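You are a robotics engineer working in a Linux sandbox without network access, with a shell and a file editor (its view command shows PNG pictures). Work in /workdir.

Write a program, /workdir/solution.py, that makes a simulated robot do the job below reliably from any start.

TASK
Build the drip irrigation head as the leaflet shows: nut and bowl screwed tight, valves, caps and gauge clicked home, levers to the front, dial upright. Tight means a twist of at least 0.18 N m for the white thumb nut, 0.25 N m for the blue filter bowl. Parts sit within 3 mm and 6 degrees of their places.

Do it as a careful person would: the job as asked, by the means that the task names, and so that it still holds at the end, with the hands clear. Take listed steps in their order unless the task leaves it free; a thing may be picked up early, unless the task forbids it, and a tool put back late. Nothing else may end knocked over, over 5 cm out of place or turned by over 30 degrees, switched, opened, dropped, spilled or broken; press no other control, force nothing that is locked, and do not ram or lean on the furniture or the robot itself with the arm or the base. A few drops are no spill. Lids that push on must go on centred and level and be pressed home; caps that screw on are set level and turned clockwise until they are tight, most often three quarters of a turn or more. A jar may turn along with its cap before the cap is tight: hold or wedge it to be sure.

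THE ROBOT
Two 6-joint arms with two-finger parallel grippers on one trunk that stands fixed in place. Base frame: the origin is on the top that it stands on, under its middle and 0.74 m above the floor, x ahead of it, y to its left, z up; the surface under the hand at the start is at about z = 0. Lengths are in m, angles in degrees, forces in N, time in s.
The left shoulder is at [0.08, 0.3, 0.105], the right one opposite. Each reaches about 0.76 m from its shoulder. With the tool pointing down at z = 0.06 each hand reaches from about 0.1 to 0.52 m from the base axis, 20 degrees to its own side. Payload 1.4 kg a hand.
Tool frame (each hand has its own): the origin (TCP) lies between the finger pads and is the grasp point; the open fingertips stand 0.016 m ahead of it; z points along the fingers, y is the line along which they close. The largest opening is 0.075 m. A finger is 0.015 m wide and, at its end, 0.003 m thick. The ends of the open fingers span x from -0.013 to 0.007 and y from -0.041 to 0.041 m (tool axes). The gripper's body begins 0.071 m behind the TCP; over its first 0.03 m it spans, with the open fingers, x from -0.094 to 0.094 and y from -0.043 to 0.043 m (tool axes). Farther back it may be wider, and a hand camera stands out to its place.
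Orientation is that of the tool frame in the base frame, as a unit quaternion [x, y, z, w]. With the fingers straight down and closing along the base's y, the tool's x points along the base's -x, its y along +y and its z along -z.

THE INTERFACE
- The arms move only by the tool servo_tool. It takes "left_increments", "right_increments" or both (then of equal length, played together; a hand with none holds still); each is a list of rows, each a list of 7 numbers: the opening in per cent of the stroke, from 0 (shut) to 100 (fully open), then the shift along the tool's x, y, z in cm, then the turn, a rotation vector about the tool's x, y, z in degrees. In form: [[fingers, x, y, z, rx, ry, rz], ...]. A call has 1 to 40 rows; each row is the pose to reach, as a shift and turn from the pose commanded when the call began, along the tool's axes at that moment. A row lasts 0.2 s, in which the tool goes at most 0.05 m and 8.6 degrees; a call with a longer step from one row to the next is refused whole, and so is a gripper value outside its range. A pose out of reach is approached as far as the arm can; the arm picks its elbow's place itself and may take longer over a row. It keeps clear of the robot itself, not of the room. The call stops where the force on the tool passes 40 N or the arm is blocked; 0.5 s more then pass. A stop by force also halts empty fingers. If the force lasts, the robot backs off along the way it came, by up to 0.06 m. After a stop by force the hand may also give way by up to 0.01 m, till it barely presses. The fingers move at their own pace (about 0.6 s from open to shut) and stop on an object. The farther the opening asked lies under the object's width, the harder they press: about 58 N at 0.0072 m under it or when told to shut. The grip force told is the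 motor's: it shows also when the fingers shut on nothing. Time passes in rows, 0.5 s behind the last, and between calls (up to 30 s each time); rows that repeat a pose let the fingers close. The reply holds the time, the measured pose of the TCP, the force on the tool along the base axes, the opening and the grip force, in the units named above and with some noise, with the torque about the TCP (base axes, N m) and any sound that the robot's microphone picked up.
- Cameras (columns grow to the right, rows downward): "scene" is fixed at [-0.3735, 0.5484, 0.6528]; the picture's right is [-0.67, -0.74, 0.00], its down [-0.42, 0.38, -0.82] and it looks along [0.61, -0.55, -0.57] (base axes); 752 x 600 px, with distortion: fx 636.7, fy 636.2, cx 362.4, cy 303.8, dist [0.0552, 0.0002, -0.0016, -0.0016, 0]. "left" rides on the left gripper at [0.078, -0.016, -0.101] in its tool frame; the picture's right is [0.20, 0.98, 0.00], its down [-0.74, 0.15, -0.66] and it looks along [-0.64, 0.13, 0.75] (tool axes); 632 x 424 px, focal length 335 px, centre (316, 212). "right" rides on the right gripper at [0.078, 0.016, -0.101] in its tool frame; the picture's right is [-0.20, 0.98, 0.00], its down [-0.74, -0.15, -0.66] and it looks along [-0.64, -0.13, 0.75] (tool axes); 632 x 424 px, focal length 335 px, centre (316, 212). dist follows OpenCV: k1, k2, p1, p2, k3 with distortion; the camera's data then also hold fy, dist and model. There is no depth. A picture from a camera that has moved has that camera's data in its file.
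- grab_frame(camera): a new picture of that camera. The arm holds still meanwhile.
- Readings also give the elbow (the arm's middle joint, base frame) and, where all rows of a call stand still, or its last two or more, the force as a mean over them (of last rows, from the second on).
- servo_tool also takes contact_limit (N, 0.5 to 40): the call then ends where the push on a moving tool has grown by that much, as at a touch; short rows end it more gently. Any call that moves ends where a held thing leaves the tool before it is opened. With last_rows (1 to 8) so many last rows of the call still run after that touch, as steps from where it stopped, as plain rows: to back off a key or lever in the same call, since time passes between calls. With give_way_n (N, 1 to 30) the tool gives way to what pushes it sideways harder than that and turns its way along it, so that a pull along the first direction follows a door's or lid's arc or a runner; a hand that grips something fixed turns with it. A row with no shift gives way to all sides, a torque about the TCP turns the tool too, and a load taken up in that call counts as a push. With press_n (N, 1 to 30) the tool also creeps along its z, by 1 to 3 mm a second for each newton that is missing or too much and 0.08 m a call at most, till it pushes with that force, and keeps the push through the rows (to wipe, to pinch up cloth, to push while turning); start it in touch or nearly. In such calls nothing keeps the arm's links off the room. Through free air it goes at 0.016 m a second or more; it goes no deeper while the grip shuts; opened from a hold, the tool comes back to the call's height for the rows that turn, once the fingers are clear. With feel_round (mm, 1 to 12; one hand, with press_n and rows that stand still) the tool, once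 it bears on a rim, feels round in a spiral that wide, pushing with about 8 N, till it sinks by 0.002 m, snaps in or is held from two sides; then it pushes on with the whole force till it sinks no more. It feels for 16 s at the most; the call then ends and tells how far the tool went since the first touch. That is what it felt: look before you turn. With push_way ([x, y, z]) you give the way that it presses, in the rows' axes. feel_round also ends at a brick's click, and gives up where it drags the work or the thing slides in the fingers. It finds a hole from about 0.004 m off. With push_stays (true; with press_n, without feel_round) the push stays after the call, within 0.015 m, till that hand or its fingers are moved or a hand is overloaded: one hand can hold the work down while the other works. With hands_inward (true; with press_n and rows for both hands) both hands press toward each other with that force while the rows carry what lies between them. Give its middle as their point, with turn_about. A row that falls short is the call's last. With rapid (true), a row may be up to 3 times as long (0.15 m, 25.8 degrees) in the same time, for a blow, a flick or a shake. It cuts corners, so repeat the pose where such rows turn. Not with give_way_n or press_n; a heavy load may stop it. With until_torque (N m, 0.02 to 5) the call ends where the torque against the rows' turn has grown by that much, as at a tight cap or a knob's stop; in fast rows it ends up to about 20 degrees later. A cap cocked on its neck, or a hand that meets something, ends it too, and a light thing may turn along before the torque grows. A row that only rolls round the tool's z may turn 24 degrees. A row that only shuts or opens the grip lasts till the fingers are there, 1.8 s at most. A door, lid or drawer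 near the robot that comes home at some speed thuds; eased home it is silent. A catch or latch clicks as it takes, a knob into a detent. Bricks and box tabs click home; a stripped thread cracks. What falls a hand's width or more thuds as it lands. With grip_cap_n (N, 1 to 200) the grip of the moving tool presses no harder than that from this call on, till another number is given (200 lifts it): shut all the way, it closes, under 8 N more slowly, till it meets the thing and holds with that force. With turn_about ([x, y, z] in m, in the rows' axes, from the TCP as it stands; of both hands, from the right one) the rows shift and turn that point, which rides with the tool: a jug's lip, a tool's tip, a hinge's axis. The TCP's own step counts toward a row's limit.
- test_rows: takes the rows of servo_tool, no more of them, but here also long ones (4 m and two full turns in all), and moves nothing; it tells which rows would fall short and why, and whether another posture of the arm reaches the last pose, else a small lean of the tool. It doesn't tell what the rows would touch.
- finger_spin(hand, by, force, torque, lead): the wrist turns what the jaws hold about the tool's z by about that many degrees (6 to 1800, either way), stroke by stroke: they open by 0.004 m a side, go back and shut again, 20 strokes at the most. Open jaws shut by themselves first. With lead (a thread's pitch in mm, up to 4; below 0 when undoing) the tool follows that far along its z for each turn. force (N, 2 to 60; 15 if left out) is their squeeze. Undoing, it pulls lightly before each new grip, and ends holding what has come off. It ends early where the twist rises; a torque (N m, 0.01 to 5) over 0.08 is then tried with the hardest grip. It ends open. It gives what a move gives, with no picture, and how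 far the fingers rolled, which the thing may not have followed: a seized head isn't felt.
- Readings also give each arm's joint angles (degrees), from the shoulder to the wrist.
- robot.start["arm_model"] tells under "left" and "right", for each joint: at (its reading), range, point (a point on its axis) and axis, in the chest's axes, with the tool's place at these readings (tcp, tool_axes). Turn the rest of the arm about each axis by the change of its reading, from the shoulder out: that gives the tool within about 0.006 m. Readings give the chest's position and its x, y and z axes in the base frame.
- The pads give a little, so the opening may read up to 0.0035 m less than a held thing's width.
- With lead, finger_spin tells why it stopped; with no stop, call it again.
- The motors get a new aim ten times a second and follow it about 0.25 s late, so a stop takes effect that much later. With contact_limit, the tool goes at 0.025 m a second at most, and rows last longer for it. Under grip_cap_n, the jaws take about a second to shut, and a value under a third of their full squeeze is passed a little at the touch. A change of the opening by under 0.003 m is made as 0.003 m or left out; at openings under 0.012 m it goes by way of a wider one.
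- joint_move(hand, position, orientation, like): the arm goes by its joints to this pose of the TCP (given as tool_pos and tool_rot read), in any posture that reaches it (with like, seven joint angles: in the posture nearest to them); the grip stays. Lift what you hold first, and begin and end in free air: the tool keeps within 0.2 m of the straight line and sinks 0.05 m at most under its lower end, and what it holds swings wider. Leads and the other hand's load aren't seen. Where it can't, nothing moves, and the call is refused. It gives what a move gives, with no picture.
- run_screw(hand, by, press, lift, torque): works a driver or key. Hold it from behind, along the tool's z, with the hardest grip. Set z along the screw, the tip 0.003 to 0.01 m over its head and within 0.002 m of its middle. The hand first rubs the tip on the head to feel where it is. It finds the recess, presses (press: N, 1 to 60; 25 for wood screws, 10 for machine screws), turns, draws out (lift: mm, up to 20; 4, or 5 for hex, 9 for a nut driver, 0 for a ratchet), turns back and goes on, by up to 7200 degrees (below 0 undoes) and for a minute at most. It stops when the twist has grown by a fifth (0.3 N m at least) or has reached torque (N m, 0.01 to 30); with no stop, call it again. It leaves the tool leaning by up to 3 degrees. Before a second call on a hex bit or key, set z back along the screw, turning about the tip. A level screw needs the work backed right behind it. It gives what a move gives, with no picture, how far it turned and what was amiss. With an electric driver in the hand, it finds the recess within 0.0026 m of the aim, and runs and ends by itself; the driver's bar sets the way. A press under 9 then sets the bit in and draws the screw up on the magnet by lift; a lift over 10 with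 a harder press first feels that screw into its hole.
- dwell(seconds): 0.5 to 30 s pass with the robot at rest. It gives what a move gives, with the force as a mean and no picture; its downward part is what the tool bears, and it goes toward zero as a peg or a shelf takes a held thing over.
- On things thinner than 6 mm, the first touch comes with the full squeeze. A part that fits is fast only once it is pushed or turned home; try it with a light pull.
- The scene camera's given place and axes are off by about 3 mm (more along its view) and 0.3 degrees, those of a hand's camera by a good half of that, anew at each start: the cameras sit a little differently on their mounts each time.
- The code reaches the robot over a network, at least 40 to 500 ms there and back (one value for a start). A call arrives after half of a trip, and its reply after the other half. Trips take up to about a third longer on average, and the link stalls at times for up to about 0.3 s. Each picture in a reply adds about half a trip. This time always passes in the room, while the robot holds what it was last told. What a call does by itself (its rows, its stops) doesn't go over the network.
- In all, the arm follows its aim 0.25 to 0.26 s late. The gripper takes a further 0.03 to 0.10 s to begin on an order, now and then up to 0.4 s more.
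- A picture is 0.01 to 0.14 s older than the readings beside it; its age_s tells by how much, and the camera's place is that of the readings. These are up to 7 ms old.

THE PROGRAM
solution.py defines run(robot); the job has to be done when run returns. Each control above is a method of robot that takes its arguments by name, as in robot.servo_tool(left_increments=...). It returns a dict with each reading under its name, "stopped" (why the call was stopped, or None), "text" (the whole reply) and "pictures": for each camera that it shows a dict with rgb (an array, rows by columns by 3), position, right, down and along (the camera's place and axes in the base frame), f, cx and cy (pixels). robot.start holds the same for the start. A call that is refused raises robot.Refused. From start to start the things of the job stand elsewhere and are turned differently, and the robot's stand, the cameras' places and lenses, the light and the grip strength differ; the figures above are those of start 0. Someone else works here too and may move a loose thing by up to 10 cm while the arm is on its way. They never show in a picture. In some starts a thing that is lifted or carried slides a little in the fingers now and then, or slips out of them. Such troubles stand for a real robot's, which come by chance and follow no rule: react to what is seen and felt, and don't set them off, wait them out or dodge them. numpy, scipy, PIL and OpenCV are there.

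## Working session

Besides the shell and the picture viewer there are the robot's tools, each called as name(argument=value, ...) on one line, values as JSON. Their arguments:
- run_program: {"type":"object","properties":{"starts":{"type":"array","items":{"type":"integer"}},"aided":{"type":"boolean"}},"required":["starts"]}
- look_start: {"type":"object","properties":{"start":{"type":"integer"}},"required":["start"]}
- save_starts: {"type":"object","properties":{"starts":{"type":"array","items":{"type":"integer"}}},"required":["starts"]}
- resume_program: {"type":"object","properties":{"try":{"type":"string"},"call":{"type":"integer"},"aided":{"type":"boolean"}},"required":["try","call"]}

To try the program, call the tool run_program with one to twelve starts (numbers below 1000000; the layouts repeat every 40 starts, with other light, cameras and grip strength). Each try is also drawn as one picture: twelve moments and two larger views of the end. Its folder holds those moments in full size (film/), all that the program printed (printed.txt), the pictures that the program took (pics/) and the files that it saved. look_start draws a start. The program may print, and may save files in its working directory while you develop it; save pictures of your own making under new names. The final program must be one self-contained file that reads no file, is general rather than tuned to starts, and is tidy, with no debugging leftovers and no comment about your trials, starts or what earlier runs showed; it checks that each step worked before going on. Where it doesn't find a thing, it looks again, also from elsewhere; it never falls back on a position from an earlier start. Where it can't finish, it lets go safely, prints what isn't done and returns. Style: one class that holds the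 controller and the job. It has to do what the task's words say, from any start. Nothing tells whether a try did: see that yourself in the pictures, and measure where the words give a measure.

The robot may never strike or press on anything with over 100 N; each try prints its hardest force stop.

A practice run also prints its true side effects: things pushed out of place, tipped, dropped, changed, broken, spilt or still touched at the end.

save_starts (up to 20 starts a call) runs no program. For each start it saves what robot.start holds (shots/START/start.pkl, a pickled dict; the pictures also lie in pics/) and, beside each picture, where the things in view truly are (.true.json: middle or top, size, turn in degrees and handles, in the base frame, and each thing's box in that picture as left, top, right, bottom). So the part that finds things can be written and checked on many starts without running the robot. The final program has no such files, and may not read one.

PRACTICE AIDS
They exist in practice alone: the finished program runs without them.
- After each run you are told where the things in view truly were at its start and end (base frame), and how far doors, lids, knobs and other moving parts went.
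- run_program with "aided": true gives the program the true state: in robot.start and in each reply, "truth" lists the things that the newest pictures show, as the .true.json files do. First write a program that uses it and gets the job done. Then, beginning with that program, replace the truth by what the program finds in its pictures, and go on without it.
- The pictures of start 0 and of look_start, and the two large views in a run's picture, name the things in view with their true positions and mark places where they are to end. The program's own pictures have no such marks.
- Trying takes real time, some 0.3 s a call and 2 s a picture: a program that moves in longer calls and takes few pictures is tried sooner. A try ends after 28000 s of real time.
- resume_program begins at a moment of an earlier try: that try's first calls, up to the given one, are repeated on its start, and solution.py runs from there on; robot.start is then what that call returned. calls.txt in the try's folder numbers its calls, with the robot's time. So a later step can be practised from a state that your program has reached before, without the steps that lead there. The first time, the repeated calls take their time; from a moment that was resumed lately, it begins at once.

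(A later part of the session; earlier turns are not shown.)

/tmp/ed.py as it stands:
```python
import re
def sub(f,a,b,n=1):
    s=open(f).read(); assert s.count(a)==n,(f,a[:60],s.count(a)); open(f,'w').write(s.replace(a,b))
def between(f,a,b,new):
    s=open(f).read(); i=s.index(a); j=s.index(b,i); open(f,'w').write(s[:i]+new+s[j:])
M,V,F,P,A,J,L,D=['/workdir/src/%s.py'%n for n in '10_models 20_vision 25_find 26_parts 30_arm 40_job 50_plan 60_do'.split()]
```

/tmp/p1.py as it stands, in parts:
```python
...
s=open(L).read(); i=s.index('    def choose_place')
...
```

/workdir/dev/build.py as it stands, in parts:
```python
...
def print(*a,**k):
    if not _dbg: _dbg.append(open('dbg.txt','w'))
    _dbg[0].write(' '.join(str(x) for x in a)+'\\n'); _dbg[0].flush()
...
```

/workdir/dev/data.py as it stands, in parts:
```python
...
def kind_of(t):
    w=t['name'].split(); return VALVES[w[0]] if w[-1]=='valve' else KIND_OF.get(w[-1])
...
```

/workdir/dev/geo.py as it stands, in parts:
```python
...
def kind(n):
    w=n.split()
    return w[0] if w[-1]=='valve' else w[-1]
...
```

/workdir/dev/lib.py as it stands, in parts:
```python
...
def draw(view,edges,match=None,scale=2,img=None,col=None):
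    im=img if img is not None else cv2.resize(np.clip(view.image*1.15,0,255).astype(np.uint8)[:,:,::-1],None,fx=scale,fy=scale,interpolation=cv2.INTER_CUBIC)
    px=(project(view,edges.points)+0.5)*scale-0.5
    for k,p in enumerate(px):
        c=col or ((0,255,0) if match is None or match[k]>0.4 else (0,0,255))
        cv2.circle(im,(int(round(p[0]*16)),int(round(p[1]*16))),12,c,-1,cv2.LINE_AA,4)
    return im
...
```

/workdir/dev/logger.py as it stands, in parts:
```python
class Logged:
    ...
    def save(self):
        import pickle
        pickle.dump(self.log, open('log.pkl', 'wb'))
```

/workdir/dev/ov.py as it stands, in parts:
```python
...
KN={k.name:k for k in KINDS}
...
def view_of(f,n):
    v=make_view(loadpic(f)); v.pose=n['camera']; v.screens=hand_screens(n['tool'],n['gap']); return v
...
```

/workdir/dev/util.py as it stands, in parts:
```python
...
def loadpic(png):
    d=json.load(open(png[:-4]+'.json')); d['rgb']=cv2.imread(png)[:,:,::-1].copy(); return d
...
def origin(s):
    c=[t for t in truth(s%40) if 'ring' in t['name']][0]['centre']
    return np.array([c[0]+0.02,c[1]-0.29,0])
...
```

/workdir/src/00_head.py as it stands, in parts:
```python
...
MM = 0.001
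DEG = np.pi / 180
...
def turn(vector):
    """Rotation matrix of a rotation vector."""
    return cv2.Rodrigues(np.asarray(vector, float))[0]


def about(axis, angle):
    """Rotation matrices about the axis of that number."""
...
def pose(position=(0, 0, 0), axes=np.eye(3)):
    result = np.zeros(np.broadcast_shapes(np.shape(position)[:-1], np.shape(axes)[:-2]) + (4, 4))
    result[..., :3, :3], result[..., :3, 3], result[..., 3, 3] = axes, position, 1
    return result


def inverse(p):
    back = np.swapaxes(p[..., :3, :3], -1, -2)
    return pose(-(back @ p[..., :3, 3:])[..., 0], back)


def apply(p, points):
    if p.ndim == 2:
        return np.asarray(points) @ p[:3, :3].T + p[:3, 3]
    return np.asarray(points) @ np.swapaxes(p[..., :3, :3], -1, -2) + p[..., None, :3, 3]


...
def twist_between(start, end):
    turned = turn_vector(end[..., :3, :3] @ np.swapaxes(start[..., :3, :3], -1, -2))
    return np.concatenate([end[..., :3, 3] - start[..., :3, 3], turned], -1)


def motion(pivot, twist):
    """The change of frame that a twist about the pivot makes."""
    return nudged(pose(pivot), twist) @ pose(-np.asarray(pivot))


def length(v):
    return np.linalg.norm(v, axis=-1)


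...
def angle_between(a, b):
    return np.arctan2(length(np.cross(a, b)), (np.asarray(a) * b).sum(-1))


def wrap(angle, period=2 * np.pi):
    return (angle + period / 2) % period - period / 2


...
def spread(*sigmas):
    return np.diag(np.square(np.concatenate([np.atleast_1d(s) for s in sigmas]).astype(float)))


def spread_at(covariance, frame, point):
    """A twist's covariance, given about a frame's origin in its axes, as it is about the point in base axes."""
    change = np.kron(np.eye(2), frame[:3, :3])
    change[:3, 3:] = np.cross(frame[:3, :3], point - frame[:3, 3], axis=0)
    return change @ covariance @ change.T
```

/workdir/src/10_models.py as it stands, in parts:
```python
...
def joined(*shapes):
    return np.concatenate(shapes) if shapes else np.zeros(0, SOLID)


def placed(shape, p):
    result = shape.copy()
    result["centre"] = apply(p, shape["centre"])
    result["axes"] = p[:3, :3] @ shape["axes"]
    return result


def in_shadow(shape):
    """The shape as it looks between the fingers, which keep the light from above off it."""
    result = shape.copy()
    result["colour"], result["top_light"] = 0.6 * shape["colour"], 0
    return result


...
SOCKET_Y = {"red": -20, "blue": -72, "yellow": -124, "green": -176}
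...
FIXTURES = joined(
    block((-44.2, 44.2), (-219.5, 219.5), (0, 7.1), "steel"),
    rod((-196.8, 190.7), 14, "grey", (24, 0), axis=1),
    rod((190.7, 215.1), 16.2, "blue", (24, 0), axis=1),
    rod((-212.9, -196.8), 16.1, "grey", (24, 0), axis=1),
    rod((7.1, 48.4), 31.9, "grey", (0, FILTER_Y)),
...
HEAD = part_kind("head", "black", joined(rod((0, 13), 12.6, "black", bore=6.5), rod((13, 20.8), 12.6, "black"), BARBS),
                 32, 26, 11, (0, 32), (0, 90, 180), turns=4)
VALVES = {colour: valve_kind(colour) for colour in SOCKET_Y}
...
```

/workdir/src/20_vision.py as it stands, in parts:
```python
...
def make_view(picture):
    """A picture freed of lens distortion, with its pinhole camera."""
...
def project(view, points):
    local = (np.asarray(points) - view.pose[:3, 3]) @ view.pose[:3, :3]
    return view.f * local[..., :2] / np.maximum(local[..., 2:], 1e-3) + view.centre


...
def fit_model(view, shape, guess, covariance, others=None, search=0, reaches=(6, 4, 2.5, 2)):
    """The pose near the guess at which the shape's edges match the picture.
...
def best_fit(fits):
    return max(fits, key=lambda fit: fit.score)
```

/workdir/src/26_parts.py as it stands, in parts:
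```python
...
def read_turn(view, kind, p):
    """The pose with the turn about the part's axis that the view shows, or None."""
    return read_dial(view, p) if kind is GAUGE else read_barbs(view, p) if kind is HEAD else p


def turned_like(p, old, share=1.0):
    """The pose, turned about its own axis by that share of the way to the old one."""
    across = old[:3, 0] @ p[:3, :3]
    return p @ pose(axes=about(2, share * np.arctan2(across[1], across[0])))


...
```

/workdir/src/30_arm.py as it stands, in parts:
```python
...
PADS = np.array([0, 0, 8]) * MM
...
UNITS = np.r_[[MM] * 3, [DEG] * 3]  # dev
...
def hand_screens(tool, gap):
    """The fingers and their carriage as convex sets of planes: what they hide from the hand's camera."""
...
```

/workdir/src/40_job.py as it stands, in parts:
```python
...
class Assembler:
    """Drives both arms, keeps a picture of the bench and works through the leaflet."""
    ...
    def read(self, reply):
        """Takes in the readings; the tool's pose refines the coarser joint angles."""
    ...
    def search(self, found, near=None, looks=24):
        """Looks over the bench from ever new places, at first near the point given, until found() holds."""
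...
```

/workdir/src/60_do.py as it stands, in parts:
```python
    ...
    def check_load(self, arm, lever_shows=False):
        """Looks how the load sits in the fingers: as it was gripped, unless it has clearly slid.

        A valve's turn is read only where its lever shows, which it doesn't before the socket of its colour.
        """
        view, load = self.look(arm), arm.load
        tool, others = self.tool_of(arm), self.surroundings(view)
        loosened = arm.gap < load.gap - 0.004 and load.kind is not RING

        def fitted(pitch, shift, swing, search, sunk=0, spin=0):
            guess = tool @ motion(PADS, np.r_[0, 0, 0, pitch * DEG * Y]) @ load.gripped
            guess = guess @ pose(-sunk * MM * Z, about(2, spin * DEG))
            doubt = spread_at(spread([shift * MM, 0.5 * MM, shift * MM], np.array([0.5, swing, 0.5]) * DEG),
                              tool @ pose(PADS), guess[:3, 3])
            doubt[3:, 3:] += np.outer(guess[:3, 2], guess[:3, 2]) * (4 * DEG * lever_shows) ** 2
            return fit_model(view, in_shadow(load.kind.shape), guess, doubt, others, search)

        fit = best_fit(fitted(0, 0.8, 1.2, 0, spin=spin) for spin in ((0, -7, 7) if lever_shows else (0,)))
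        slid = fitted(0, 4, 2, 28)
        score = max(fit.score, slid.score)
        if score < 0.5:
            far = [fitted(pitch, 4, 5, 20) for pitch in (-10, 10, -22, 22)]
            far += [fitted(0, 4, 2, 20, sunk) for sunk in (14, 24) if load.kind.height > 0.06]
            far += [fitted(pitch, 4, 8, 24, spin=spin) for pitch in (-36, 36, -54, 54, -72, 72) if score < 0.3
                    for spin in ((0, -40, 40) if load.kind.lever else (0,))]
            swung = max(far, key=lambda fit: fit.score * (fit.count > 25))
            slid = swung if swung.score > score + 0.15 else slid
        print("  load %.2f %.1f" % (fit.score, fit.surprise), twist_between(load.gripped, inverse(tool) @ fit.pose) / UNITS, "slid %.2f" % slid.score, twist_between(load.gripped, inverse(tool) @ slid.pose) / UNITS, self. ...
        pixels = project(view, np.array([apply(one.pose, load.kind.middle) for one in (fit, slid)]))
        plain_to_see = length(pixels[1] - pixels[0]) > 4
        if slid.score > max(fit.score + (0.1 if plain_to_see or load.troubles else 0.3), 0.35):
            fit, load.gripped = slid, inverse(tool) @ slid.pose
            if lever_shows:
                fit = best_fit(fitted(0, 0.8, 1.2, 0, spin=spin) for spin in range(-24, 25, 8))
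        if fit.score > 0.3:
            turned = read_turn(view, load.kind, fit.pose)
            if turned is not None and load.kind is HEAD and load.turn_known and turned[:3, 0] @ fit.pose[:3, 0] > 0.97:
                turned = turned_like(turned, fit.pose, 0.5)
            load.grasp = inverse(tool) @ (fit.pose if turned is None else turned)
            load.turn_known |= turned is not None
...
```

```bash
cd /workdir && cat > dev/ld2.py <<'E'
"""ld2.py RUN_startS kind pic..: the load's fits in pictures of a final run"""
from lib import *
import json
run=sys.argv[1]; s=int(run.split('start')[1]); b0=pose(origin(s%40)); kind={'head':HEAD}[sys.argv[2]]
gripped=None; ims=[]
for p in sys.argv[3:]:
    f=glob.glob(f'/workdir/runs/{run}/pics/{p}_*.png')[0]; v=make_view(loadpic(f)); side=1 if 'left' in f else -1
    mount=pose([0.078,-0.016*side,-0.101],Rotation.from_matrix(np.array([[0.2*side,0.98,0],[-0.74,0.15*side,-0.66],[-0.64,0.13*side,0.75]]).T).as_matrix())
    tool=v.pose@inverse(mount); v.screens=hand_screens(tool,0.024); pivot=v.pose[:3,3]+0.15*v.pose[:3,2]
    S=joined(FIXTURES,*[placed(VALVES[c].shape,pose([0,y*MM,0.044])) for c,y in SOCKET_Y.items()])
    shape=placed(S,pose(-pivot)@b0); doubt=spread([0.012]*3,[3*DEG]*3)
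    fit=best_fit(fit_model(v,shape,pose(pivot,turn(r*DEG*v.pose[:3,2])),doubt,joined(),66,(10,6,4,2.5,2)) for r in (0,-3.5,3.5))
    b=fit.pose@pose(-pivot)@b0; back=b0@inverse(b); v.pose=back@v.pose; tool=back@tool; v.screens=hand_screens(tool,0.024); others=placed(S,b0)
    print(p,'bench %.2f'%fit.score,'pads',((apply(tool,PADS)-b0[:3,3])/MM).round(1),'lean %.0f'%(angle_between(tool[:3,2],-Z)/DEG))
    def fitted(pitch,shift,swing,search,sunk=0,spin=0,g0=None):
        g=tool@motion(PADS,np.r_[0,0,0,pitch*DEG*Y])@(gripped if g0 is None else g0); g=g@pose(-sunk*MM*Z,about(2,spin*DEG))
        doubt=spread_at(spread([shift*MM,0.5*MM,shift*MM],np.array([0.5,swing,0.5])*DEG),tool@pose(PADS),g[:3,3])
        return fit_model(v,in_shadow(kind.shape),g,doubt,others,search)
    if gripped is None:
        F=best_fit(fitted(0,3,3,10,g0=inverse(tool)@pose(apply(tool,PADS)-h*MM*Z,about(2,a*DEG))) for a in range(0,90,15) for h in (8,12,16))
        gripped=inverse(tool)@F.pose; print(' first %.2f'%F.score,((F.pose[:3,3]-apply(tool,PADS))/MM).round(1),F.pose[:3,2].round(2))
    fs=[('fit',fitted(0,0.8,1.2,0)),('slid',fitted(0,4,2,28))]+[('p%d'%a,fitted(a,4,5,20)) for a in (-10,10,-22,22)]+[('p%d'%a,fitted(a,4,8,24)) for a in (-36,36,-54,54,-72,72)]
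    for n,F in fs:
        t=read_turn(v,kind,F.pose); print('  ',n,'%.2f'%F.score,F.count,(twist_between(gripped,inverse(tool)@F.pose)/UNITS).round(1),'foot',((F.pose[:3,3]-b0[:3,3])/MM).round(1),None if t is None else '%.0f'%(np.arctan2(t[1,0],t[0,0])/DEG%90))
    for n,F in (fs[0],max(fs[1:],key=lambda x:x[1].score)):
        im=draw(v,F.edges,F.match,3); c=(project(v,apply(fs[0][1].pose,kind.middle[None]))[0]*3).astype(int)
        im=np.pad(im,((320,320),(320,320),(0,0)))[c[1]+130:c[1]+510,c[0]+100:c[0]+540]
        ims.append(np.clip(im.astype(float)*1.6,0,255).astype(np.uint8))
cv2.imwrite('/workdir/v/a.png',np.vstack([np.hstack(ims[k:k+2]) for k in range(0,len(ims),2)]))
E
cd dev && OMP_NUM_THREADS=1 python3 ld2.py 045_start343 head 733 738 753; sed -n '/^def read_barbs/,/^def read_turn/p' ../src/26_parts.py ../src/25_find.py
```

```text
733 bench 0.52 pads [   2.9 -176.7  136.8] lean 0
 first 0.57 [-0.3  0.6 -7.1] [-0.05 -0.01  1.  ]
   fit 0.58 36 [ 0.2  0.2 -0.2 -0.2  0.1  0.1] foot [   2.4 -176.   129.8] 27
   slid 0.59 34 [ 0.3  0.2 -0.5 -0.2 -0.3  0.1] foot [   2.3 -176.1  130.1] 25
   p-10 0.59 34 [ 0.6  0.3 -1.  -0.1 -1.5  0. ] foot [   2.  -176.   130.7] 27
   p10 0.58 34 [ 0.2  0.1 -0.1 -0.3  0.5  0.1] foot [   2.4 -176.1  129.8] 27
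   p-22 0.31 26 [ -5.5   0.3   0.1   0.1 -19.1  -0. ] foot [   7.8 -174.5  129.5] None
   p22 0.20 43 [ 3.7  0.1 -2.2  0.  19.6 -0. ] foot [  -0.9 -177.1  131.8] 21
   p-36 0.37 21 [ -6.9   0.4  -3.3   0.1 -31.    0. ] foot [   9.2 -174.1  132.9] None
   p36 0.12 53 [ 5.1  0.1 -3.9  0.  24.8 -0. ] foot [  -2.3 -177.4  133.6] None
   p-54 0.33 37 [ -9.5   0.   -7.2   0.  -66.2   0. ] foot [  11.9 -173.8  136.9] None
   p54 0.16 55 [ 8.8  0.2  0.5  0.1 58.5 -0. ] foot [  -5.9 -178.2  129.2] None
   p-72 0.33 38 [-10.   -0.1  -7.    0.1 -67.4   0.1] foot [  12.3 -173.8  136.6] None
   p72 0.21 80 [ 6.9 -0.3 -2.1 -0.3 71.9  0.1] foot [  -4.  -178.3  131.7] None
738 bench 0.53 pads [   2.  -176.3  122.5] lean 2
   fit 0.50 38 [-0.   0.2 -0.  -0.2 -0.1  0.1] foot [   2.  -175.4  115.4] 26
   slid 0.53 36 [-0.2  0.1  0.1 -0.2  0.1  0.1] foot [   2.2 -175.4  115.2] None
   p-10 0.53 35 [-0.2  0.1 -0.1 -0.2 -0.9  0.1] foot [   2.2 -175.4  115.4] 32
   p10 0.44 38 [ 6.6  0.9 -5.7  0.3  2.5  0.1] foot [  -4.8 -176.4  120.8] 31
   p-22 0.37 21 [ -5.5   0.3  -2.8   0.1 -26.6   0. ] foot [   7.1 -174.   118.4] None
   p22 0.29 49 [ 6.9  0.1 -1.8 -0.1 16.4  0.1] foot [  -4.8 -177.2  116.9] 28
   p-36 0.35 23 [ -6.9   0.4  -3.4   0.1 -31.3   0. ] foot [   8.5 -173.6  119. ] 44
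   p36 0.21 44 [ 5.7 -0.2 -4.3 -0.1 19.6  0. ] foot [  -3.6 -177.3  119.4] 27
   p-54 0.30 28 [ -9.1  -0.1  -6.4   0.  -55.1   0. ] foot [  10.7 -173.6  122.1] None
   p54 0.15 59 [ 8.2  0.1  0.9  0.  59.5 -0. ] foot [  -5.9 -177.4  114.1] None
   p-72 0.26 45 [-13.    0.2  -7.3   0.  -86.5   0.2] foot [  14.3 -172.4  123.1] None
   p72 0.21 75 [ 6.9 -0.4 -2.1 -0.2 72.1  0. ] foot [  -4.6 -177.7  117.2] None
753 bench 0.37 pads [  85.7 -118.7   18.7] lean 22
   fit 0.55 37 [ 1.   0.2 -0.5 -0.2  0.4  0. ] foot [  82.  -118.4   13.1] None
   slid 0.63 35 [ 1.9  0.5 -2.  -0.2 -0.1  0.1] foot [  81.6 -118.3   14.7] None
   p-10 0.65 31 [ 1.9  0.9 -3.2  0.  -5.6 -0. ] foot [  81.9 -118.    16. ] 29
   p10 0.45 43 [ 3.3  0.1 -2.3 -0.1  7.2  0.1] foot [  80.6 -119.2   15.5] 33
   p-22 0.41 25 [  0.3   0.4  -1.4  -0.1 -15.3  -0. ] foot [  82.8 -117.9   13.6] None
   p22 0.32 49 [ 7.3  0.  -5.9 -0.2 19.7  0.1] foot [  78.5 -120.6   20.3] None
   p-36 0.31 21 [ -5.5   0.3   0.2   0.1 -39.2   0. ] foot [  87.3 -116.1   10.1] None
   p36 0.31 48 [ 7.3  0.  -5.9 -0.2 19.9  0.1] foot [  78.5 -120.6   20.2] None
   p-54 0.31 27 [ -7.8   0.4  -0.8   0.1 -48.6   0. ] foot [  89.7 -115.3   10.2] None
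   p54 0.21 67 [ 7.5  0.5  3.8  0.2 48.7 -0. ] foot [  74.5 -120.2   11.3] None
   p-72 0.27 46 [ -8.2   0.1 -10.2  -0.  -76.9  -0. ] foot [  93.7 -115.4   18.8] None
   p72 0.18 86 [12.3 -0.   0.5 -0.  67.6  0. ] foot [  71.8 -122.4   16.1] None
def read_barbs(view, p):
    """The head's pose, turned so that its barbs lie on dark lines that stand out; None if that is unclear."""
    if unit(view.pose[:3, 3] - p[:3, 3]) @ p[:3, 2] < 0.5:
        return None
    angles = np.arange(0, 360, 1.5) * DEG
    barbs = apply(p, 0.0078 * heading(angles + 45 * DEG) + np.arange(22, 31, 1.5)[:, None, None] * MM * Z)
    across = unit(np.cross(p[:3, 2], barbs - view.pose[:3, 3]))
    left, middle, right = (np.log(sample(view.image, project(view, barbs + k * MM * across)) + 12)
                           for k in (-2.8, 0, 2.8))
    ridge = np.sqrt(((left - middle) * (right - middle)).mean(-1).clip(0, 0.15 ** 2))
    merit = (ridge - 0.2 * middle.mean(-1)).reshape(-1, 60).mean(0)
    merit = np.mean([np.roll(merit, k) for k in range(-6, 7)], 0)
    best = angles[merit.argmax()]
    lead = merit.max() - merit[np.abs(wrap(angles[:60] - best, 90 * DEG)) > 22 * DEG].max()
    view.lead = lead  # dev
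    return p @ pose(axes=about(2, wrap(best, 90 * DEG))) if lead > 0.04 else None


def read_turn(view, kind, p):
```

```bash
cd /workdir && grep -n "SOCKET_Y" src/10_models.py | head -3; sed -n 155,163p src/10_models.py; cat dev/at.py | head -30
```

```text
79:SOCKET_Y = {"red": -20, "blue": -72, "yellow": -124, "green": -176}
95:    *[rod((30, 41.4), 12, "grey", (0, y)) for y in SOCKET_Y.values()],
96:    *[rod((41.4, 57), 12.3, colour, (0, y), 6.5) for colour, y in SOCKET_Y.items()],
GAUGE = part_kind("gauge", "black", joined(rod((0, 13.7), 6.3, "brass"), rod((13.7, 25.5), 9.8, "brass"),
                                           rod((25.5, 27.2), 22, "black"), rod((27.2, 43.4), 23.6, "black"),
                                           rod((43.4, 43.8), 21.7, "white")),
                  44, 48, 35, (14, 44), (0, 57, 90, 180), turns=1, racked=True)
BARBS = joined(*[rod((20.8, 31), 1.7, "black", (x, y)) for x in (-5.5, 5.5) for y in (-5.5, 5.5)])
HEAD = part_kind("head", "black", joined(rod((0, 13), 12.6, "black", bore=6.5), rod((13, 20.8), 12.6, "black"), BARBS),
                 32, 26, 11, (0, 32), (0, 90, 180), turns=4)
VALVES = {colour: valve_kind(colour) for colour in SOCKET_Y}
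KINDS = (BOWL, *VALVES.values(), RING, PACK, GAUGE, HEAD, NUT, CAP)
"""at.py cols scale RUN_startS:t0-t1[:step] ... : pictures by robot time"""
from lib import *
from PIL import Image,ImageDraw
cols,sc=int(sys.argv[1]),float(sys.argv[2]); sel=[]
for a in sys.argv[3:]:
    run,span,*step=a.split(':'); t0,t1=map(float,span.split('-')); pics,L=runpics('/workdir/runs/'+run)
    sel+=[(run[-3:],f,r['t']) for f,c,r,i in pics if t0<=r['t']<=t1][::int(step[0]) if step else 1]
W,H=int(632*sc),int(424*sc); im=Image.new('RGB',(W*cols,H*((len(sel)+cols-1)//cols)))
for i,(s,f,t) in enumerate(sel):
    p=Image.open(f).convert('RGB').resize((W,H),Image.LANCZOS); ImageDraw.Draw(p).text((3,3),'%s %s t%.0f'%(s,os.path.basename(f)[:-4],t),fill=(255,255,0)); im.paste(p,(W*(i%cols),H*(i//cols)))
im.save('/workdir/v/a.png'); print(len(sel))
```

View /workdir/v/a.png

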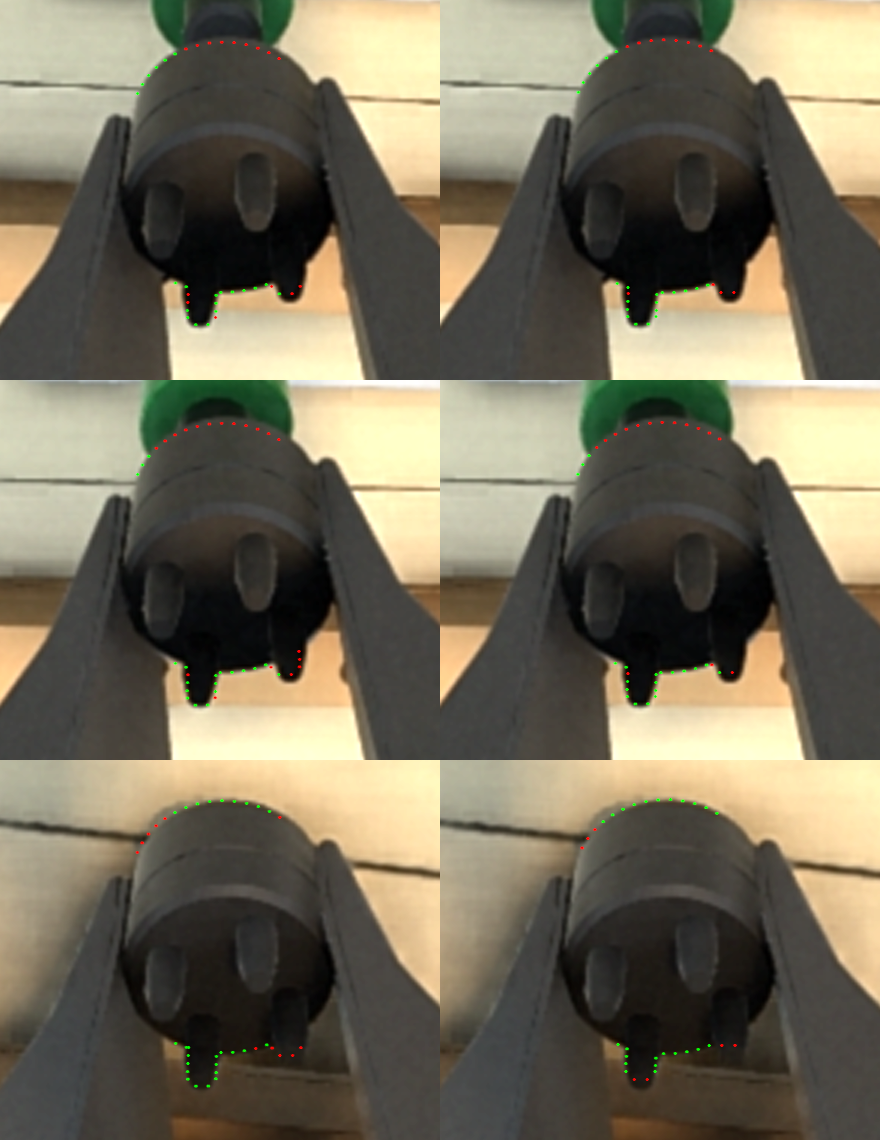

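```bash
cd /workdir && cat src/50_plan.py | sed 's/^ *print(.*# dev$//' | grep -v '^$'; cd dev; python3 at.py 2 0.9 045_start343:1380-1428
```

```text
    # ------------------------------------------------------------ choosing grasps and places
    def make_seats(self):
        """The parts' seats in the leaflet's order.
        Heights are those of a part's foot: where it is to end, where it rests before it is fastened, and where
        it passes the rims on its way down.
        """
        def add(kind, y, home, loose, rims, fastening=None, thread=None):
            def place(final):
                return make_place(kind, self.bench @ pose([0, y * MM, loose * MM]), np.array(rims) * MM, final,
                                  pushed=final and fastening == "push")
            self.seats.append(SimpleNamespace(kind=kind, pose=self.bench @ pose([0, y * MM, home * MM]), done=False,
                                              part=None, loose=place(False), final=place(True), thread=thread))
        add(RING, FILTER_Y, 50, 68, [])
        for number in range(4):
            add(PACK, FILTER_Y, 72 + 14 * number, 72 + 14 * number, [138, 125])
        add(NUT, FILTER_Y, 128, 135, [138], "screw", SimpleNamespace(pitch=1.2 * MM, grip=9 * MM, twist=0.18))
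        add(BOWL, FILTER_Y, 56, 65, [143, 128, 72], "screw", SimpleNamespace(pitch=3 * MM, grip=57 * MM, twist=0.25))
        add(GAUGE, GAUGE_Y, 44, 46, [58], "push")
        add(CAP, FILTER_Y, 155, 158, [167], "push")
        for colour, y in SOCKET_Y.items():
            add(VALVES[colour], y, 44, 46, [58], "push")
        for y in SOCKET_Y.values():
            add(HEAD, y, 100, 102, [112], "push")
    def free_spots(self, part, reach=0.0):
        """Clear spots on the bench that suit the one arm, the other, or both."""
        spans = [np.arange(low + 0.12, high - 0.1, 0.025) for low, high in BENCH_TOP.T]
        points = apply(self.bench, lattice(*spans, [0]))
        solids = joined(self.fixed_solids(), self.loose_solids(but=part), self.leaflet, self.frame())
        room = np.minimum(distance_to(solids, points + 0.012 * Z, 0.1),
                          distance_to(solids, points + 0.1 * Z, 0.12) - 0.015)
        strain = np.array([(length((points - arm.base)[:, :2]) - 0.29) ** 2 for arm in self.arms])
        spots = []
        for weights in ((1, 0), (0, 1), (1, 1)) * 2:
            best = np.argmin(weights @ strain - 0.6 * room)
            if room[best] > 0.02 + max(part.kind.width / 2, reach):
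                spots.append(points[best])
            room = np.where(length(points - points[best]) < 0.08, 0, room)
        return spots
    def spare_places(self, part, lying, drop=0.0):
        """Places to put the part down at, upright or not, to be gripped anew; it is let go that high over them."""
        kind = part.kind
        if kind is RING:
            return [] if lying else [make_place(kind, self.bench @ pose(RING_STAND + 0.002 * Z), drop=drop)]
        if lying:
            rests = {round(rest[2, 2], 1): rest for rest in kind.rests[::-1] if rest[2, 2] < 0.6}
            return [make_place(kind, pose(spot, about(2, yaw)) @ rest, drop=drop) for rest in rests.values()
                    for spot in self.free_spots(part, 0.55 * kind.height)
                    for yaw in SPINS[::2 if rest[2, 2] > -0.9 else len(SPINS)]]
        stands = apply(self.bench, RACK_HOLES if kind.racked else RACK_TOPS)
        room = distance_to(self.loose_solids(but=part), stands + 0.01 * Z)
        if kind.racked:
            return [make_place(kind, pose(hole), [0.022], drop=drop) for hole in stands[room > 0.012]]
        stands = stands[room > kind.width / 2 + 0.004] if kind is not BOWL else []
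        return [make_place(kind, pose(spot), drop=drop) for spot in (*self.free_spots(part), *stands)]
    def grasp_costs(self, arm, part, place, grasps, slant=SLANT):
        """What speaks against holding the part at that place, and just above it, by each of the grasps.
        Fingers that close on a steeper slant than usual stay a little higher, off the bench. A hand that pushes
        needs more room, one that leans far aims poorly at a rim, and a ring that leans is best taken on its high side.
        """
        kind, tools = part.kind, (place.pose @ grasps).reshape(-1, 4, 4)
        costs = np.full(len(tools), np.inf)
        lean = np.arccos(-tools[:, 2, 2].clip(-1, 1))
        chosen = np.nonzero((lean < (26 if place.pushed else 61) * DEG) & (np.abs(tools[:, 2, 1]) < slant))[0]
        tools = shifted(tools, np.outer(np.abs(tools[:, 2, 1]) > SLANT, 0.004 * Z))
        stages = np.array([tools[chosen], shifted(tools[chosen], place.rise * Z)])
        near = room_in_joints(backward(arm.base, stages)).min(0) > -6 * DEG
        chosen, stages = chosen[near], stages[:, near]
        if len(chosen):
            solids = self.obstacles(arm, but=part, parked=True)
            if kind is RING:
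                solids = solids[length((solids["centre"] - place.pose[:3, 3])[:, :2]) > 0.01]
            q = self.angles_for(arm, stages)
            spare = room_in_joints(q).min(0)
            rooms = self.rooms(arm, q, solids, min(kind.width + 0.012, STROKE), floor=-0.001)
            rooms = rooms.reshape(q.shape[:2] + (-1,)).min(0)
            rooms[:, FINGERTIP_BALLS:] -= 0.002
            rooms[:, FINGERTIP_BALLS:-1] -= 0.003 * place.pushed
            cost = 2 * np.maximum(1 - spare / (7 * DEG), 0) ** 2 + 0.3 * (np.maximum(1 - rooms / 0.012, 0) ** 2).sum(1)
            cost += 10 * np.maximum(1 - rooms[:, -1] / GUARD_ROOM, 0) ** 2
            cost += (lean[chosen] / ((14 if place.pushed else 40) * DEG)) ** 2
            cost += bool(place.rims) * np.maximum(lean[chosen] / (5 * DEG) - 9, 0) ** 2
            if kind is RING and place.pose[2, 2] < 0.99:
                cost += 4 - 4 * (stages[0, :, :2, 3] - place.pose[:2, 3]) @ unit(-place.pose[:2, 2]) / 0.026
            else:
                cost += (tools[chosen, 2, 1] / 0.15) ** 2
            cost += 0.15 * (q[0, :, 5] / (90 * DEG)) ** 2 + (length(stages[0, :, :2, 3] - arm.base[:2]) / 0.45) ** 4
            for failed in self.failed:
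                away = twist_between(failed, stages[0])
                cost += 3 * np.exp(-(length(away[:, :3]) / 0.025) ** 2 - (length(away[:, 3:]) / (20 * DEG)) ** 2)
            if kind is RING and place.final:
                outward = unit((place.pose[:3, 3] - arm.base) * [1, 1, 0])
                cost += 1 + (stages[0, :, :3, 3] - place.pose[:3, 3]) @ outward / 0.026
            lack = np.max([-3 * rooms[:, :FINGERTIP_BALLS].min(1) / MM, -rooms.min(1) / MM, 6 * (1 - spare / DEG)], 0)
            lack = np.maximum(lack, 0)
            costs[chosen] = np.where(lack < 4.5, cost + 3 * np.minimum(lack, 1) + 3 * lack, np.inf)
        return costs.reshape(grasps.shape[:-2])
    def on_stand(self, ring):
        """Whether the ring lies level on its stand, where alone it can be gripped as the way over the spindle needs."""
        return length(ring.pose[:3, 3] - apply(self.bench, RING_STAND)) < 0.007 and ring.pose[2, 2] > 0.99
    @staticmethod
    def on_seat(part, seat):
        """Whether the part has come to rest over the seat, be it properly or caught on a rim."""
        return length((part.pose - seat.pose)[:2, 3]) < 0.015 and part.pose[2, 3] > seat.pose[2, 3] - 0.005
    def turn_away(self, arm, tools, settled):
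        """What it costs to bring the hand round to those poses; more so once it has had its look."""
        turned = length(twist_between(self.tool_of(arm), tools.reshape(-1, 4, 4))[:, 3:]).reshape(tools.shape[:-2])
        if arm is not self.busy:
            return 0 * turned + (3 if settled else 0.8)
        return np.minimum(turned / (30 * DEG), 3) if settled else 0.1 * turned
    def plan(self, part, seat, settled=False):
        """The arm and the grasp with which the part's cheapest way to its seat begins.
        Each of the places that it may pass through gets the cost from there on, for each turn of the part.
        """
        kind = part.kind
        grasps, own = self.grasps[kind.name]
        here = make_place(kind, part.pose, seat.loose.rims if self.on_seat(part, seat) else ())
        slant = 0.51 if kind is RING or abs(part.pose[2, 2]) < 0.6 else SLANT
        first = np.array([self.grasp_costs(arm, part, here, grasps, slant) + own
                          + self.turn_away(arm, part.pose @ grasps, settled) for arm in self.arms])
        places = [] if kind is RING and not self.on_stand(part) else [seat.final]
        tables, total, to_go = [], first + np.inf, None
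        for enough, *spares in ((9,), (15, False), (24, True), (0, True, 0.006)) if np.isfinite(first.min()) else ():
            if spares:
                places = places + self.spare_places(part, *spares)
            tables += [[self.grasp_costs(arm, part, place, grasps) for arm in self.arms]
                       for place in places[len(tables):]]
            if not places:
                continue
            turned = np.stack([np.roll(tables, -spin, 2) for spin in range(len(SPINS))], 1)
            barred = np.array([place.barred for place in places])
            final = np.array([[place.final] for place in places])
            to_go = barred + np.where(final, 0, 9 if kind is RING else np.inf)
            for _ in range(4):
                onward = (turned + to_go[..., None, None, None]).min((0, 1))
                again = barred + 4 + (turned + own + onward).min((2, 3, 4))
                to_go = np.where(final, to_go, np.minimum(to_go, again))
            if kind is GAUGE and not part.turn_known:
                onward = (turned + np.where(final, np.inf, to_go)[..., None, None, None]).min((0, 1))
            total = first + onward
            if total.min() < first.min() + enough:
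                break
        side, spin, tilt = np.unravel_index(total.argmin(), total.shape)
        return SimpleNamespace(cost=total.min(), arm=self.arms[side], grasp=grasps[spin, tilt],
                               places=places, to_go=to_go, rise=max(here.rise, 0.03))
    def send_aside(self, part, drop=0.0):
        """Changes the plan for a held part: it is put down next, or let go that high, if need be where it lay."""
        places = self.spare_places(part, False, drop) + self.spare_places(part, True, drop)
        to_go = [place.barred + 3 * (abs(place.pose[2, 2]) < 0.9) + 3 * part.troubles * len(place.rims)
                 for place in places]
        if lowest_point(placed(part.kind.shape, part.pose)) < 0.003:
            places.append(make_place(part.kind, part.pose, drop=drop))
            to_go.append(places[-1].barred + 12)
        part.plan = SimpleNamespace(places=places, to_go=np.array(to_go))
    def choose_place(self, arm, settled):
        """The best place for the load as it sits in the fingers, and the pose that it is to rest at."""
        load = arm.load
        grasps = pose(axes=about(2, SPINS)) @ inverse(load.grasp)
        for drop in (None, 0, 0.004, 0.008, 0.012):
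            if drop is not None:
                self.send_aside(load, drop)
            places = load.plan.places
            costs = load.plan.to_go + [self.grasp_costs(arm, load, place, grasps)
                                       + self.turn_away(arm, place.pose @ grasps, settled) for place in places]
            if load.kind is GAUGE and not load.turn_known:
                costs[[place.final for place in places]] = np.inf
            if np.isfinite(costs).any():
                number, spin = np.unravel_index(costs.argmin(), costs.shape)
                return places[number], places[number].pose @ pose(axes=about(2, SPINS[spin]))
        raise Trouble("the %s cannot be put anywhere as it is held" % load.kind.name)Traceback (most recent call last):
  File "/workdir/dev/at.py", line 6, in <module>
    run,span,*step=a.split(':'); t0,t1=map(float,span.split('-')); pics,L=runpics('/workdir/runs/'+run)
                                                                          ~~~~~~~^^^^^^^^^^^^^^^^^^^^^^
  File "/workdir/dev/lib.py", line 20, in runpics
    L=runlog(run); files=sorted(glob.glob(run+'/pics/*.png'),key=lambda f:int(os.path.basename(f).split('_')[0]))
  File "/workdir/dev/lib.py", line 16, in runlog
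    L=pickle.load(open(run+'/log.pkl','rb'))
                  ~~~~^^^^^^^^^^^^^^^^^^^^^
FileNotFoundError: [Errno 2] No such file or directory: '/workdir/runs/045_start343/log.pkl'
```

View /workdir/v/a.png

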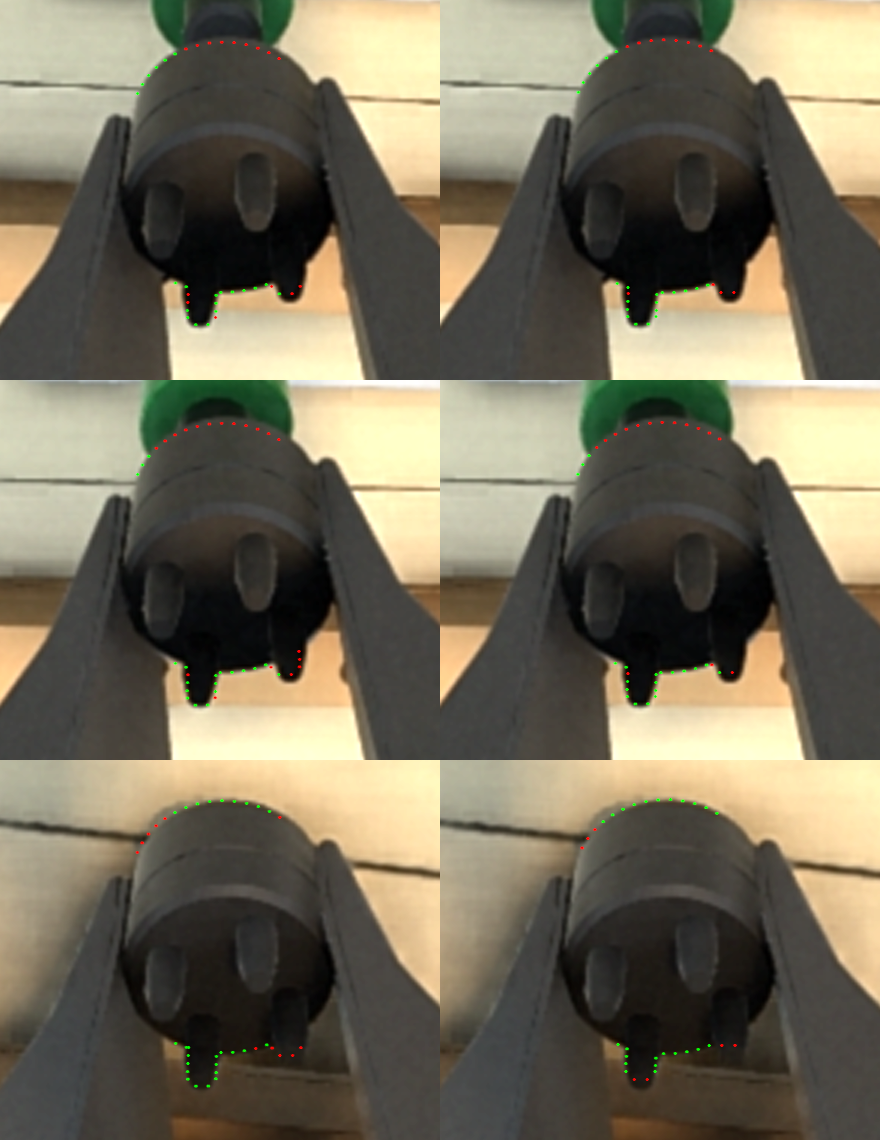

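```bash
cd /workdir && python3 -c "
from PIL import Image
ims=[Image.open('runs/045_start343/pics/%d_right.png'%p).convert('RGB') for p in (715,723)]
im=Image.new('RGB',(1264,424))
for k,i in enumerate(ims): im.paste(i,(632*k,0))
im.save('v/a.png')"
```

```text
(no output)
```

View /workdir/v/a.png

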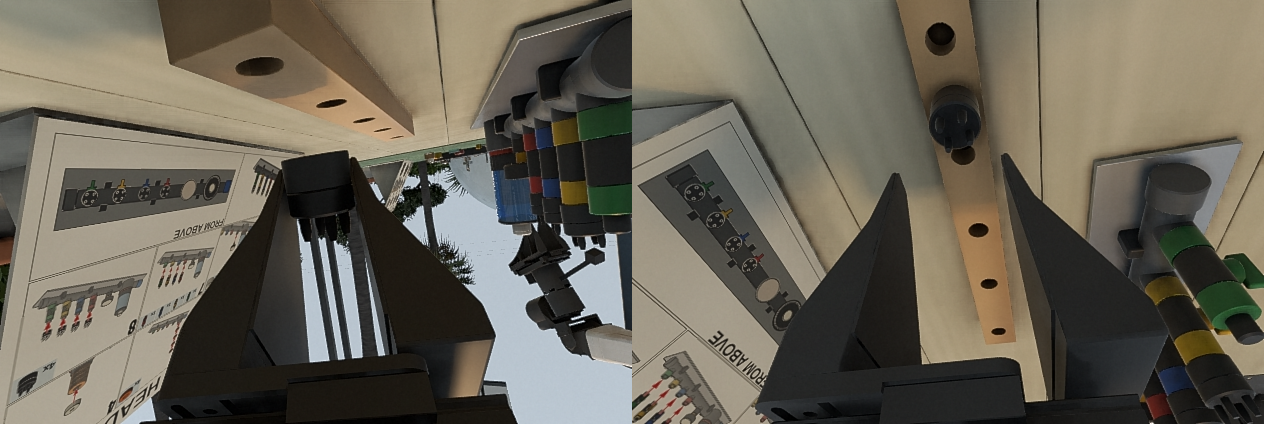

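```bash
cd /workdir && cat > dev/ghead.py <<'E'
"""check_load on recorded looks with a held head whose known turn is made wrong"""
from data import *
import re,io,contextlib
H=[h for h in pickle.load(open('/tmp/held_head.pkl','rb')) if h['truth']]
step=int(sys.argv[1]); res={}
for h in H[::step]:
    n=h['n']; kind=HEAD; tool=n['tool']; gripped=n['load'][1]; s=int(re.search(r'start(\d+)',h['f']).group(1))
    W=pose(origin(s%40))@inverse(n['bench']); c=[t for t in h['truth'] if kind_of(t) is kind]
    if not c or not n['anchored'] or (tool@gripped)[2,2]<0.98 or tool[2,2]>-0.89: continue
    def err(p):
        p=W@p; mid=apply(p,kind.middle); t=min(c,key=lambda t:length(mid-t['centre']))
        return length((mid-t['centre'])[:2])/MM, abs(wrap(np.arctan2(p[1,0],p[0,0])-t['yaw']*DEG,90*DEG))/DEG
    if err(tool@gripped)[0]>4: continue
    v=view_of(h['f'],n); others=joined(placed(FIXTURES,n['bench']),*[placed(KN[k].shape,P) for k,P,_ in n['parts']],n['robot'],n['leaflet'])
    for wrong in (0,25,-40):
        g=gripped@pose(axes=about(2,wrong*DEG))
        arm=SimpleNamespace(gap=0.024,load=SimpleNamespace(kind=kind,gripped=g,grasp=g,gap=0.024,troubles=0,turn_known=True))
        stub=SimpleNamespace(look=lambda a:v,tool_of=lambda a:tool,surroundings=lambda v:others,versus=lambda *a:'')
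        with contextlib.redirect_stdout(io.StringIO()) as o: Assembler.check_load(stub,arm)
        res.setdefault(wrong,[]).append((*err(tool@arm.load.grasp),float(o.getvalue().split()[1]),*err(tool@gripped)))
for w,r in res.items():
    r=np.array(r); print(w,len(r),'pos mean %.2f >4: %d | turn med %.1f >6: %d >12: %d | score mean %.2f <0.3: %d | before: %.2f %.1f %d'%(r[:,0].mean(),(r[:,0]>4).sum(),np.median(r[:,1]),(r[:,1]>6).sum(),(r[:,1]>12).sum(),r[:,2].mean(),(r[:,2]<0.3).sum(),r[:,3].mean(),np.median(r[:,4]),(r[:,4]>12).sum()))
E
cd dev && time OMP_NUM_THREADS=1 python3 ghead.py 2
```

```text
0 180 pos mean 0.92 >4: 0 | turn med 1.2 >6: 1 >12: 1 | score mean 0.66 <0.3: 0 | before: 0.92 1.0 1
25 180 pos mean 1.30 >4: 11 | turn med 22.0 >6: 97 >12: 95 | score mean 0.32 <0.3: 64 | before: 0.92 1.0 1
-40 180 pos mean 1.34 >4: 16 | turn med 38.8 >6: 127 >12: 125 | score mean 0.29 <0.3: 103 | before: 0.92 1.0 1
real	2m11.368s
user	2m9.653s
sys	0m0.627s
```

```bash
cd /workdir && cat > /tmp/e.py <<'E'
exec(open('/tmp/ed.py').read())
sub(D,'''        slid = fitted(0, 4, 2, 28)
        score =''','''        if load.kind is HEAD and fit.score < 0.55:
            spun = best_fit(fitted(0, 0.8, 1.2, 0, spin=spin) for spin in range(-40, 41, 10))
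            if spun.score > fit.score + 0.15:
                fit, load.gripped = spun, turned_like(load.gripped, inverse(tool) @ spun.pose)
        slid = fitted(0, 4, 2, 28)
        score =''')
sub(D,'''        plain_to_see = length(pixels[1] - pixels[0]) > 4
        if slid.score > max(fit.score + (0.1 if plain_to_see or load.troubles else 0.3), 0.35):
''','''        plain_to_see = length(pixels[1] - pixels[0]) > 10
        if slid.score > max(fit.score + (0.1 if load.troubles else 0.2 if plain_to_see else 0.3), 0.35):
''')
E
python3 /tmp/e.py && sed -n '/^def turned_like/,/^def /p' src/26_parts.py src/25_find.py && cd dev && time OMP_NUM_THREADS=1 python3 ghead.py 2
```

```text
def turned_like(p, old, share=1.0):
    """The pose, turned about its own axis by that share of the way to the old one."""
    across = old[:3, 0] @ p[:3, :3]
    return p @ pose(axes=about(2, share * np.arctan2(across[1], across[0])))


def wrong_end(view, kind, p):
0 180 pos mean 0.92 >4: 0 | turn med 1.2 >6: 0 >12: 0 | score mean 0.67 <0.3: 0 | before: 0.92 1.0 1
25 180 pos mean 0.98 >4: 0 | turn med 3.3 >6: 6 >12: 1 | score mean 0.64 <0.3: 1 | before: 0.92 1.0 1
-40 180 pos mean 0.92 >4: 0 | turn med 1.2 >6: 5 >12: 1 | score mean 0.67 <0.3: 1 | before: 0.92 1.0 1
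real	2m24.958s
user	2m23.249s
sys	0m0.586s
```

```bash
cd /workdir && cat > /tmp/e.py <<'E'
exec(open('/tmp/ed.py').read())
sub(D,'(4 * DEG * lever_shows) ** 2','(4 * DEG * (lever_shows or spin != 0)) ** 2')
sub(D,'''        A valve's turn is read only where its lever shows, which it doesn't before the socket of its colour.
''','''        A valve's turn is read only where its lever shows, which it doesn't before the socket of its colour.
        A head shows little but its barbs, so it is tried at other turns before it is taken to have slid.
''')
E
python3 /tmp/e.py && cd dev && time OMP_NUM_THREADS=1 python3 ghead.py 2
```

```text
0 180 pos mean 0.92 >4: 0 | turn med 1.2 >6: 0 >12: 0 | score mean 0.67 <0.3: 0 | before: 0.92 1.0 1
25 180 pos mean 0.93 >4: 0 | turn med 1.3 >6: 2 >12: 1 | score mean 0.68 <0.3: 1 | before: 0.92 1.0 1
-40 180 pos mean 0.93 >4: 0 | turn med 1.2 >6: 1 >12: 1 | score mean 0.68 <0.3: 1 | before: 0.92 1.0 1
real	2m13.564s
user	2m12.337s
sys	0m0.508s
```

```bash
cd /workdir && cat > dev/goff.py <<'E'
"""check_load on recorded looks with the known place in the fingers made wrong"""
from data import *
import re,io,contextlib
for name,step in (('head',9),('valve',14),('pack',12),('gauge',5),('cap',3),('nut',3)):
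  H=[h for h in pickle.load(open('/tmp/held_%s.pkl'%name,'rb')) if h['truth']]; res={}
  for h in H[::step]:
    n=h['n']; kind=KN[n['load'][0]]; tool=n['tool']; gripped=n['load'][1]; s=int(re.search(r'start(\d+)',h['f']).group(1))
    W=pose(origin(s%40))@inverse(n['bench']); c=[t for t in h['truth'] if kind_of(t) is kind]
    if not c or not n['anchored'] or (tool@gripped)[2,2]<0.98 or tool[2,2]>-0.89: continue
    def err(p):
        mid=apply(W@p,kind.middle+[-0.008*kind.lever,0,0]); return min(length(mid-t['centre']) for t in c)/MM
    if err(tool@gripped)>3.5: continue
    v=view_of(h['f'],n); others=joined(placed(FIXTURES,n['bench']),*[placed(KN[k].shape,P) for k,P,_ in n['parts']],n['robot'],n['leaflet'])
    for wrong in ((4,0,0),(-4,0,0),(0,0,-5)):
        g=pose(np.array(wrong)*MM)@gripped
        arm=SimpleNamespace(gap=0.024,load=SimpleNamespace(kind=kind,gripped=g,grasp=g,gap=0.024,troubles=0,turn_known=True))
        stub=SimpleNamespace(look=lambda a:v,tool_of=lambda a:tool,surroundings=lambda v:others,versus=lambda *a:'')
        with contextlib.redirect_stdout(io.StringIO()) as o: Assembler.check_load(stub,arm)
        res.setdefault(wrong,[]).append(err(tool@arm.load.grasp))
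  print(name,len(res[4,0,0]),' | '.join('%.1f >3.5: %d >6: %d'%(np.mean(r),(np.array(r)>3.5).sum(),(np.array(r)>6).sum()) for r in res.values()),flush=True)
E
cd dev && (OMP_NUM_THREADS=1 python3 goff.py > /tmp/new.txt & SRC=src_bak_045 OMP_NUM_THREADS=1 python3 goff.py > /tmp/old.txt; wait); echo old; cat /tmp/old.txt; echo new; cat /tmp/new.txt
```

```text
old
head 37 2.4 >3.5: 7 >6: 0 | 1.8 >3.5: 3 >6: 1 | 2.9 >3.5: 9 >6: 6
valve 38 1.8 >3.5: 0 >6: 0 | 0.9 >3.5: 0 >6: 0 | 3.5 >3.5: 17 >6: 0
pack 34 0.8 >3.5: 0 >6: 0 | 1.8 >3.5: 0 >6: 0 | 1.2 >3.5: 0 >6: 0
gauge 28 0.8 >3.5: 0 >6: 0 | 0.7 >3.5: 0 >6: 0 | 0.9 >3.5: 0 >6: 0
cap 38 1.4 >3.5: 0 >6: 0 | 0.7 >3.5: 0 >6: 0 | 2.3 >3.5: 5 >6: 0
nut 41 1.2 >3.5: 0 >6: 0 | 1.2 >3.5: 0 >6: 0 | 2.0 >3.5: 2 >6: 0
new
head 37 2.6 >3.5: 11 >6: 0 | 1.8 >3.5: 4 >6: 1 | 2.9 >3.5: 10 >6: 6
valve 38 1.8 >3.5: 0 >6: 0 | 1.0 >3.5: 1 >6: 0 | 3.5 >3.5: 17 >6: 0
pack 34 0.8 >3.5: 0 >6: 0 | 1.8 >3.5: 0 >6: 0 | 1.2 >3.5: 0 >6: 0
gauge 28 0.8 >3.5: 0 >6: 0 | 0.7 >3.5: 0 >6: 0 | 0.9 >3.5: 0 >6: 0
cap 38 1.4 >3.5: 0 >6: 0 | 0.7 >3.5: 0 >6: 0 | 2.3 >3.5: 5 >6: 0
nut 41 1.2 >3.5: 0 >6: 0 | 1.2 >3.5: 0 >6: 0 | 2.0 >3.5: 2 >6: 0
```

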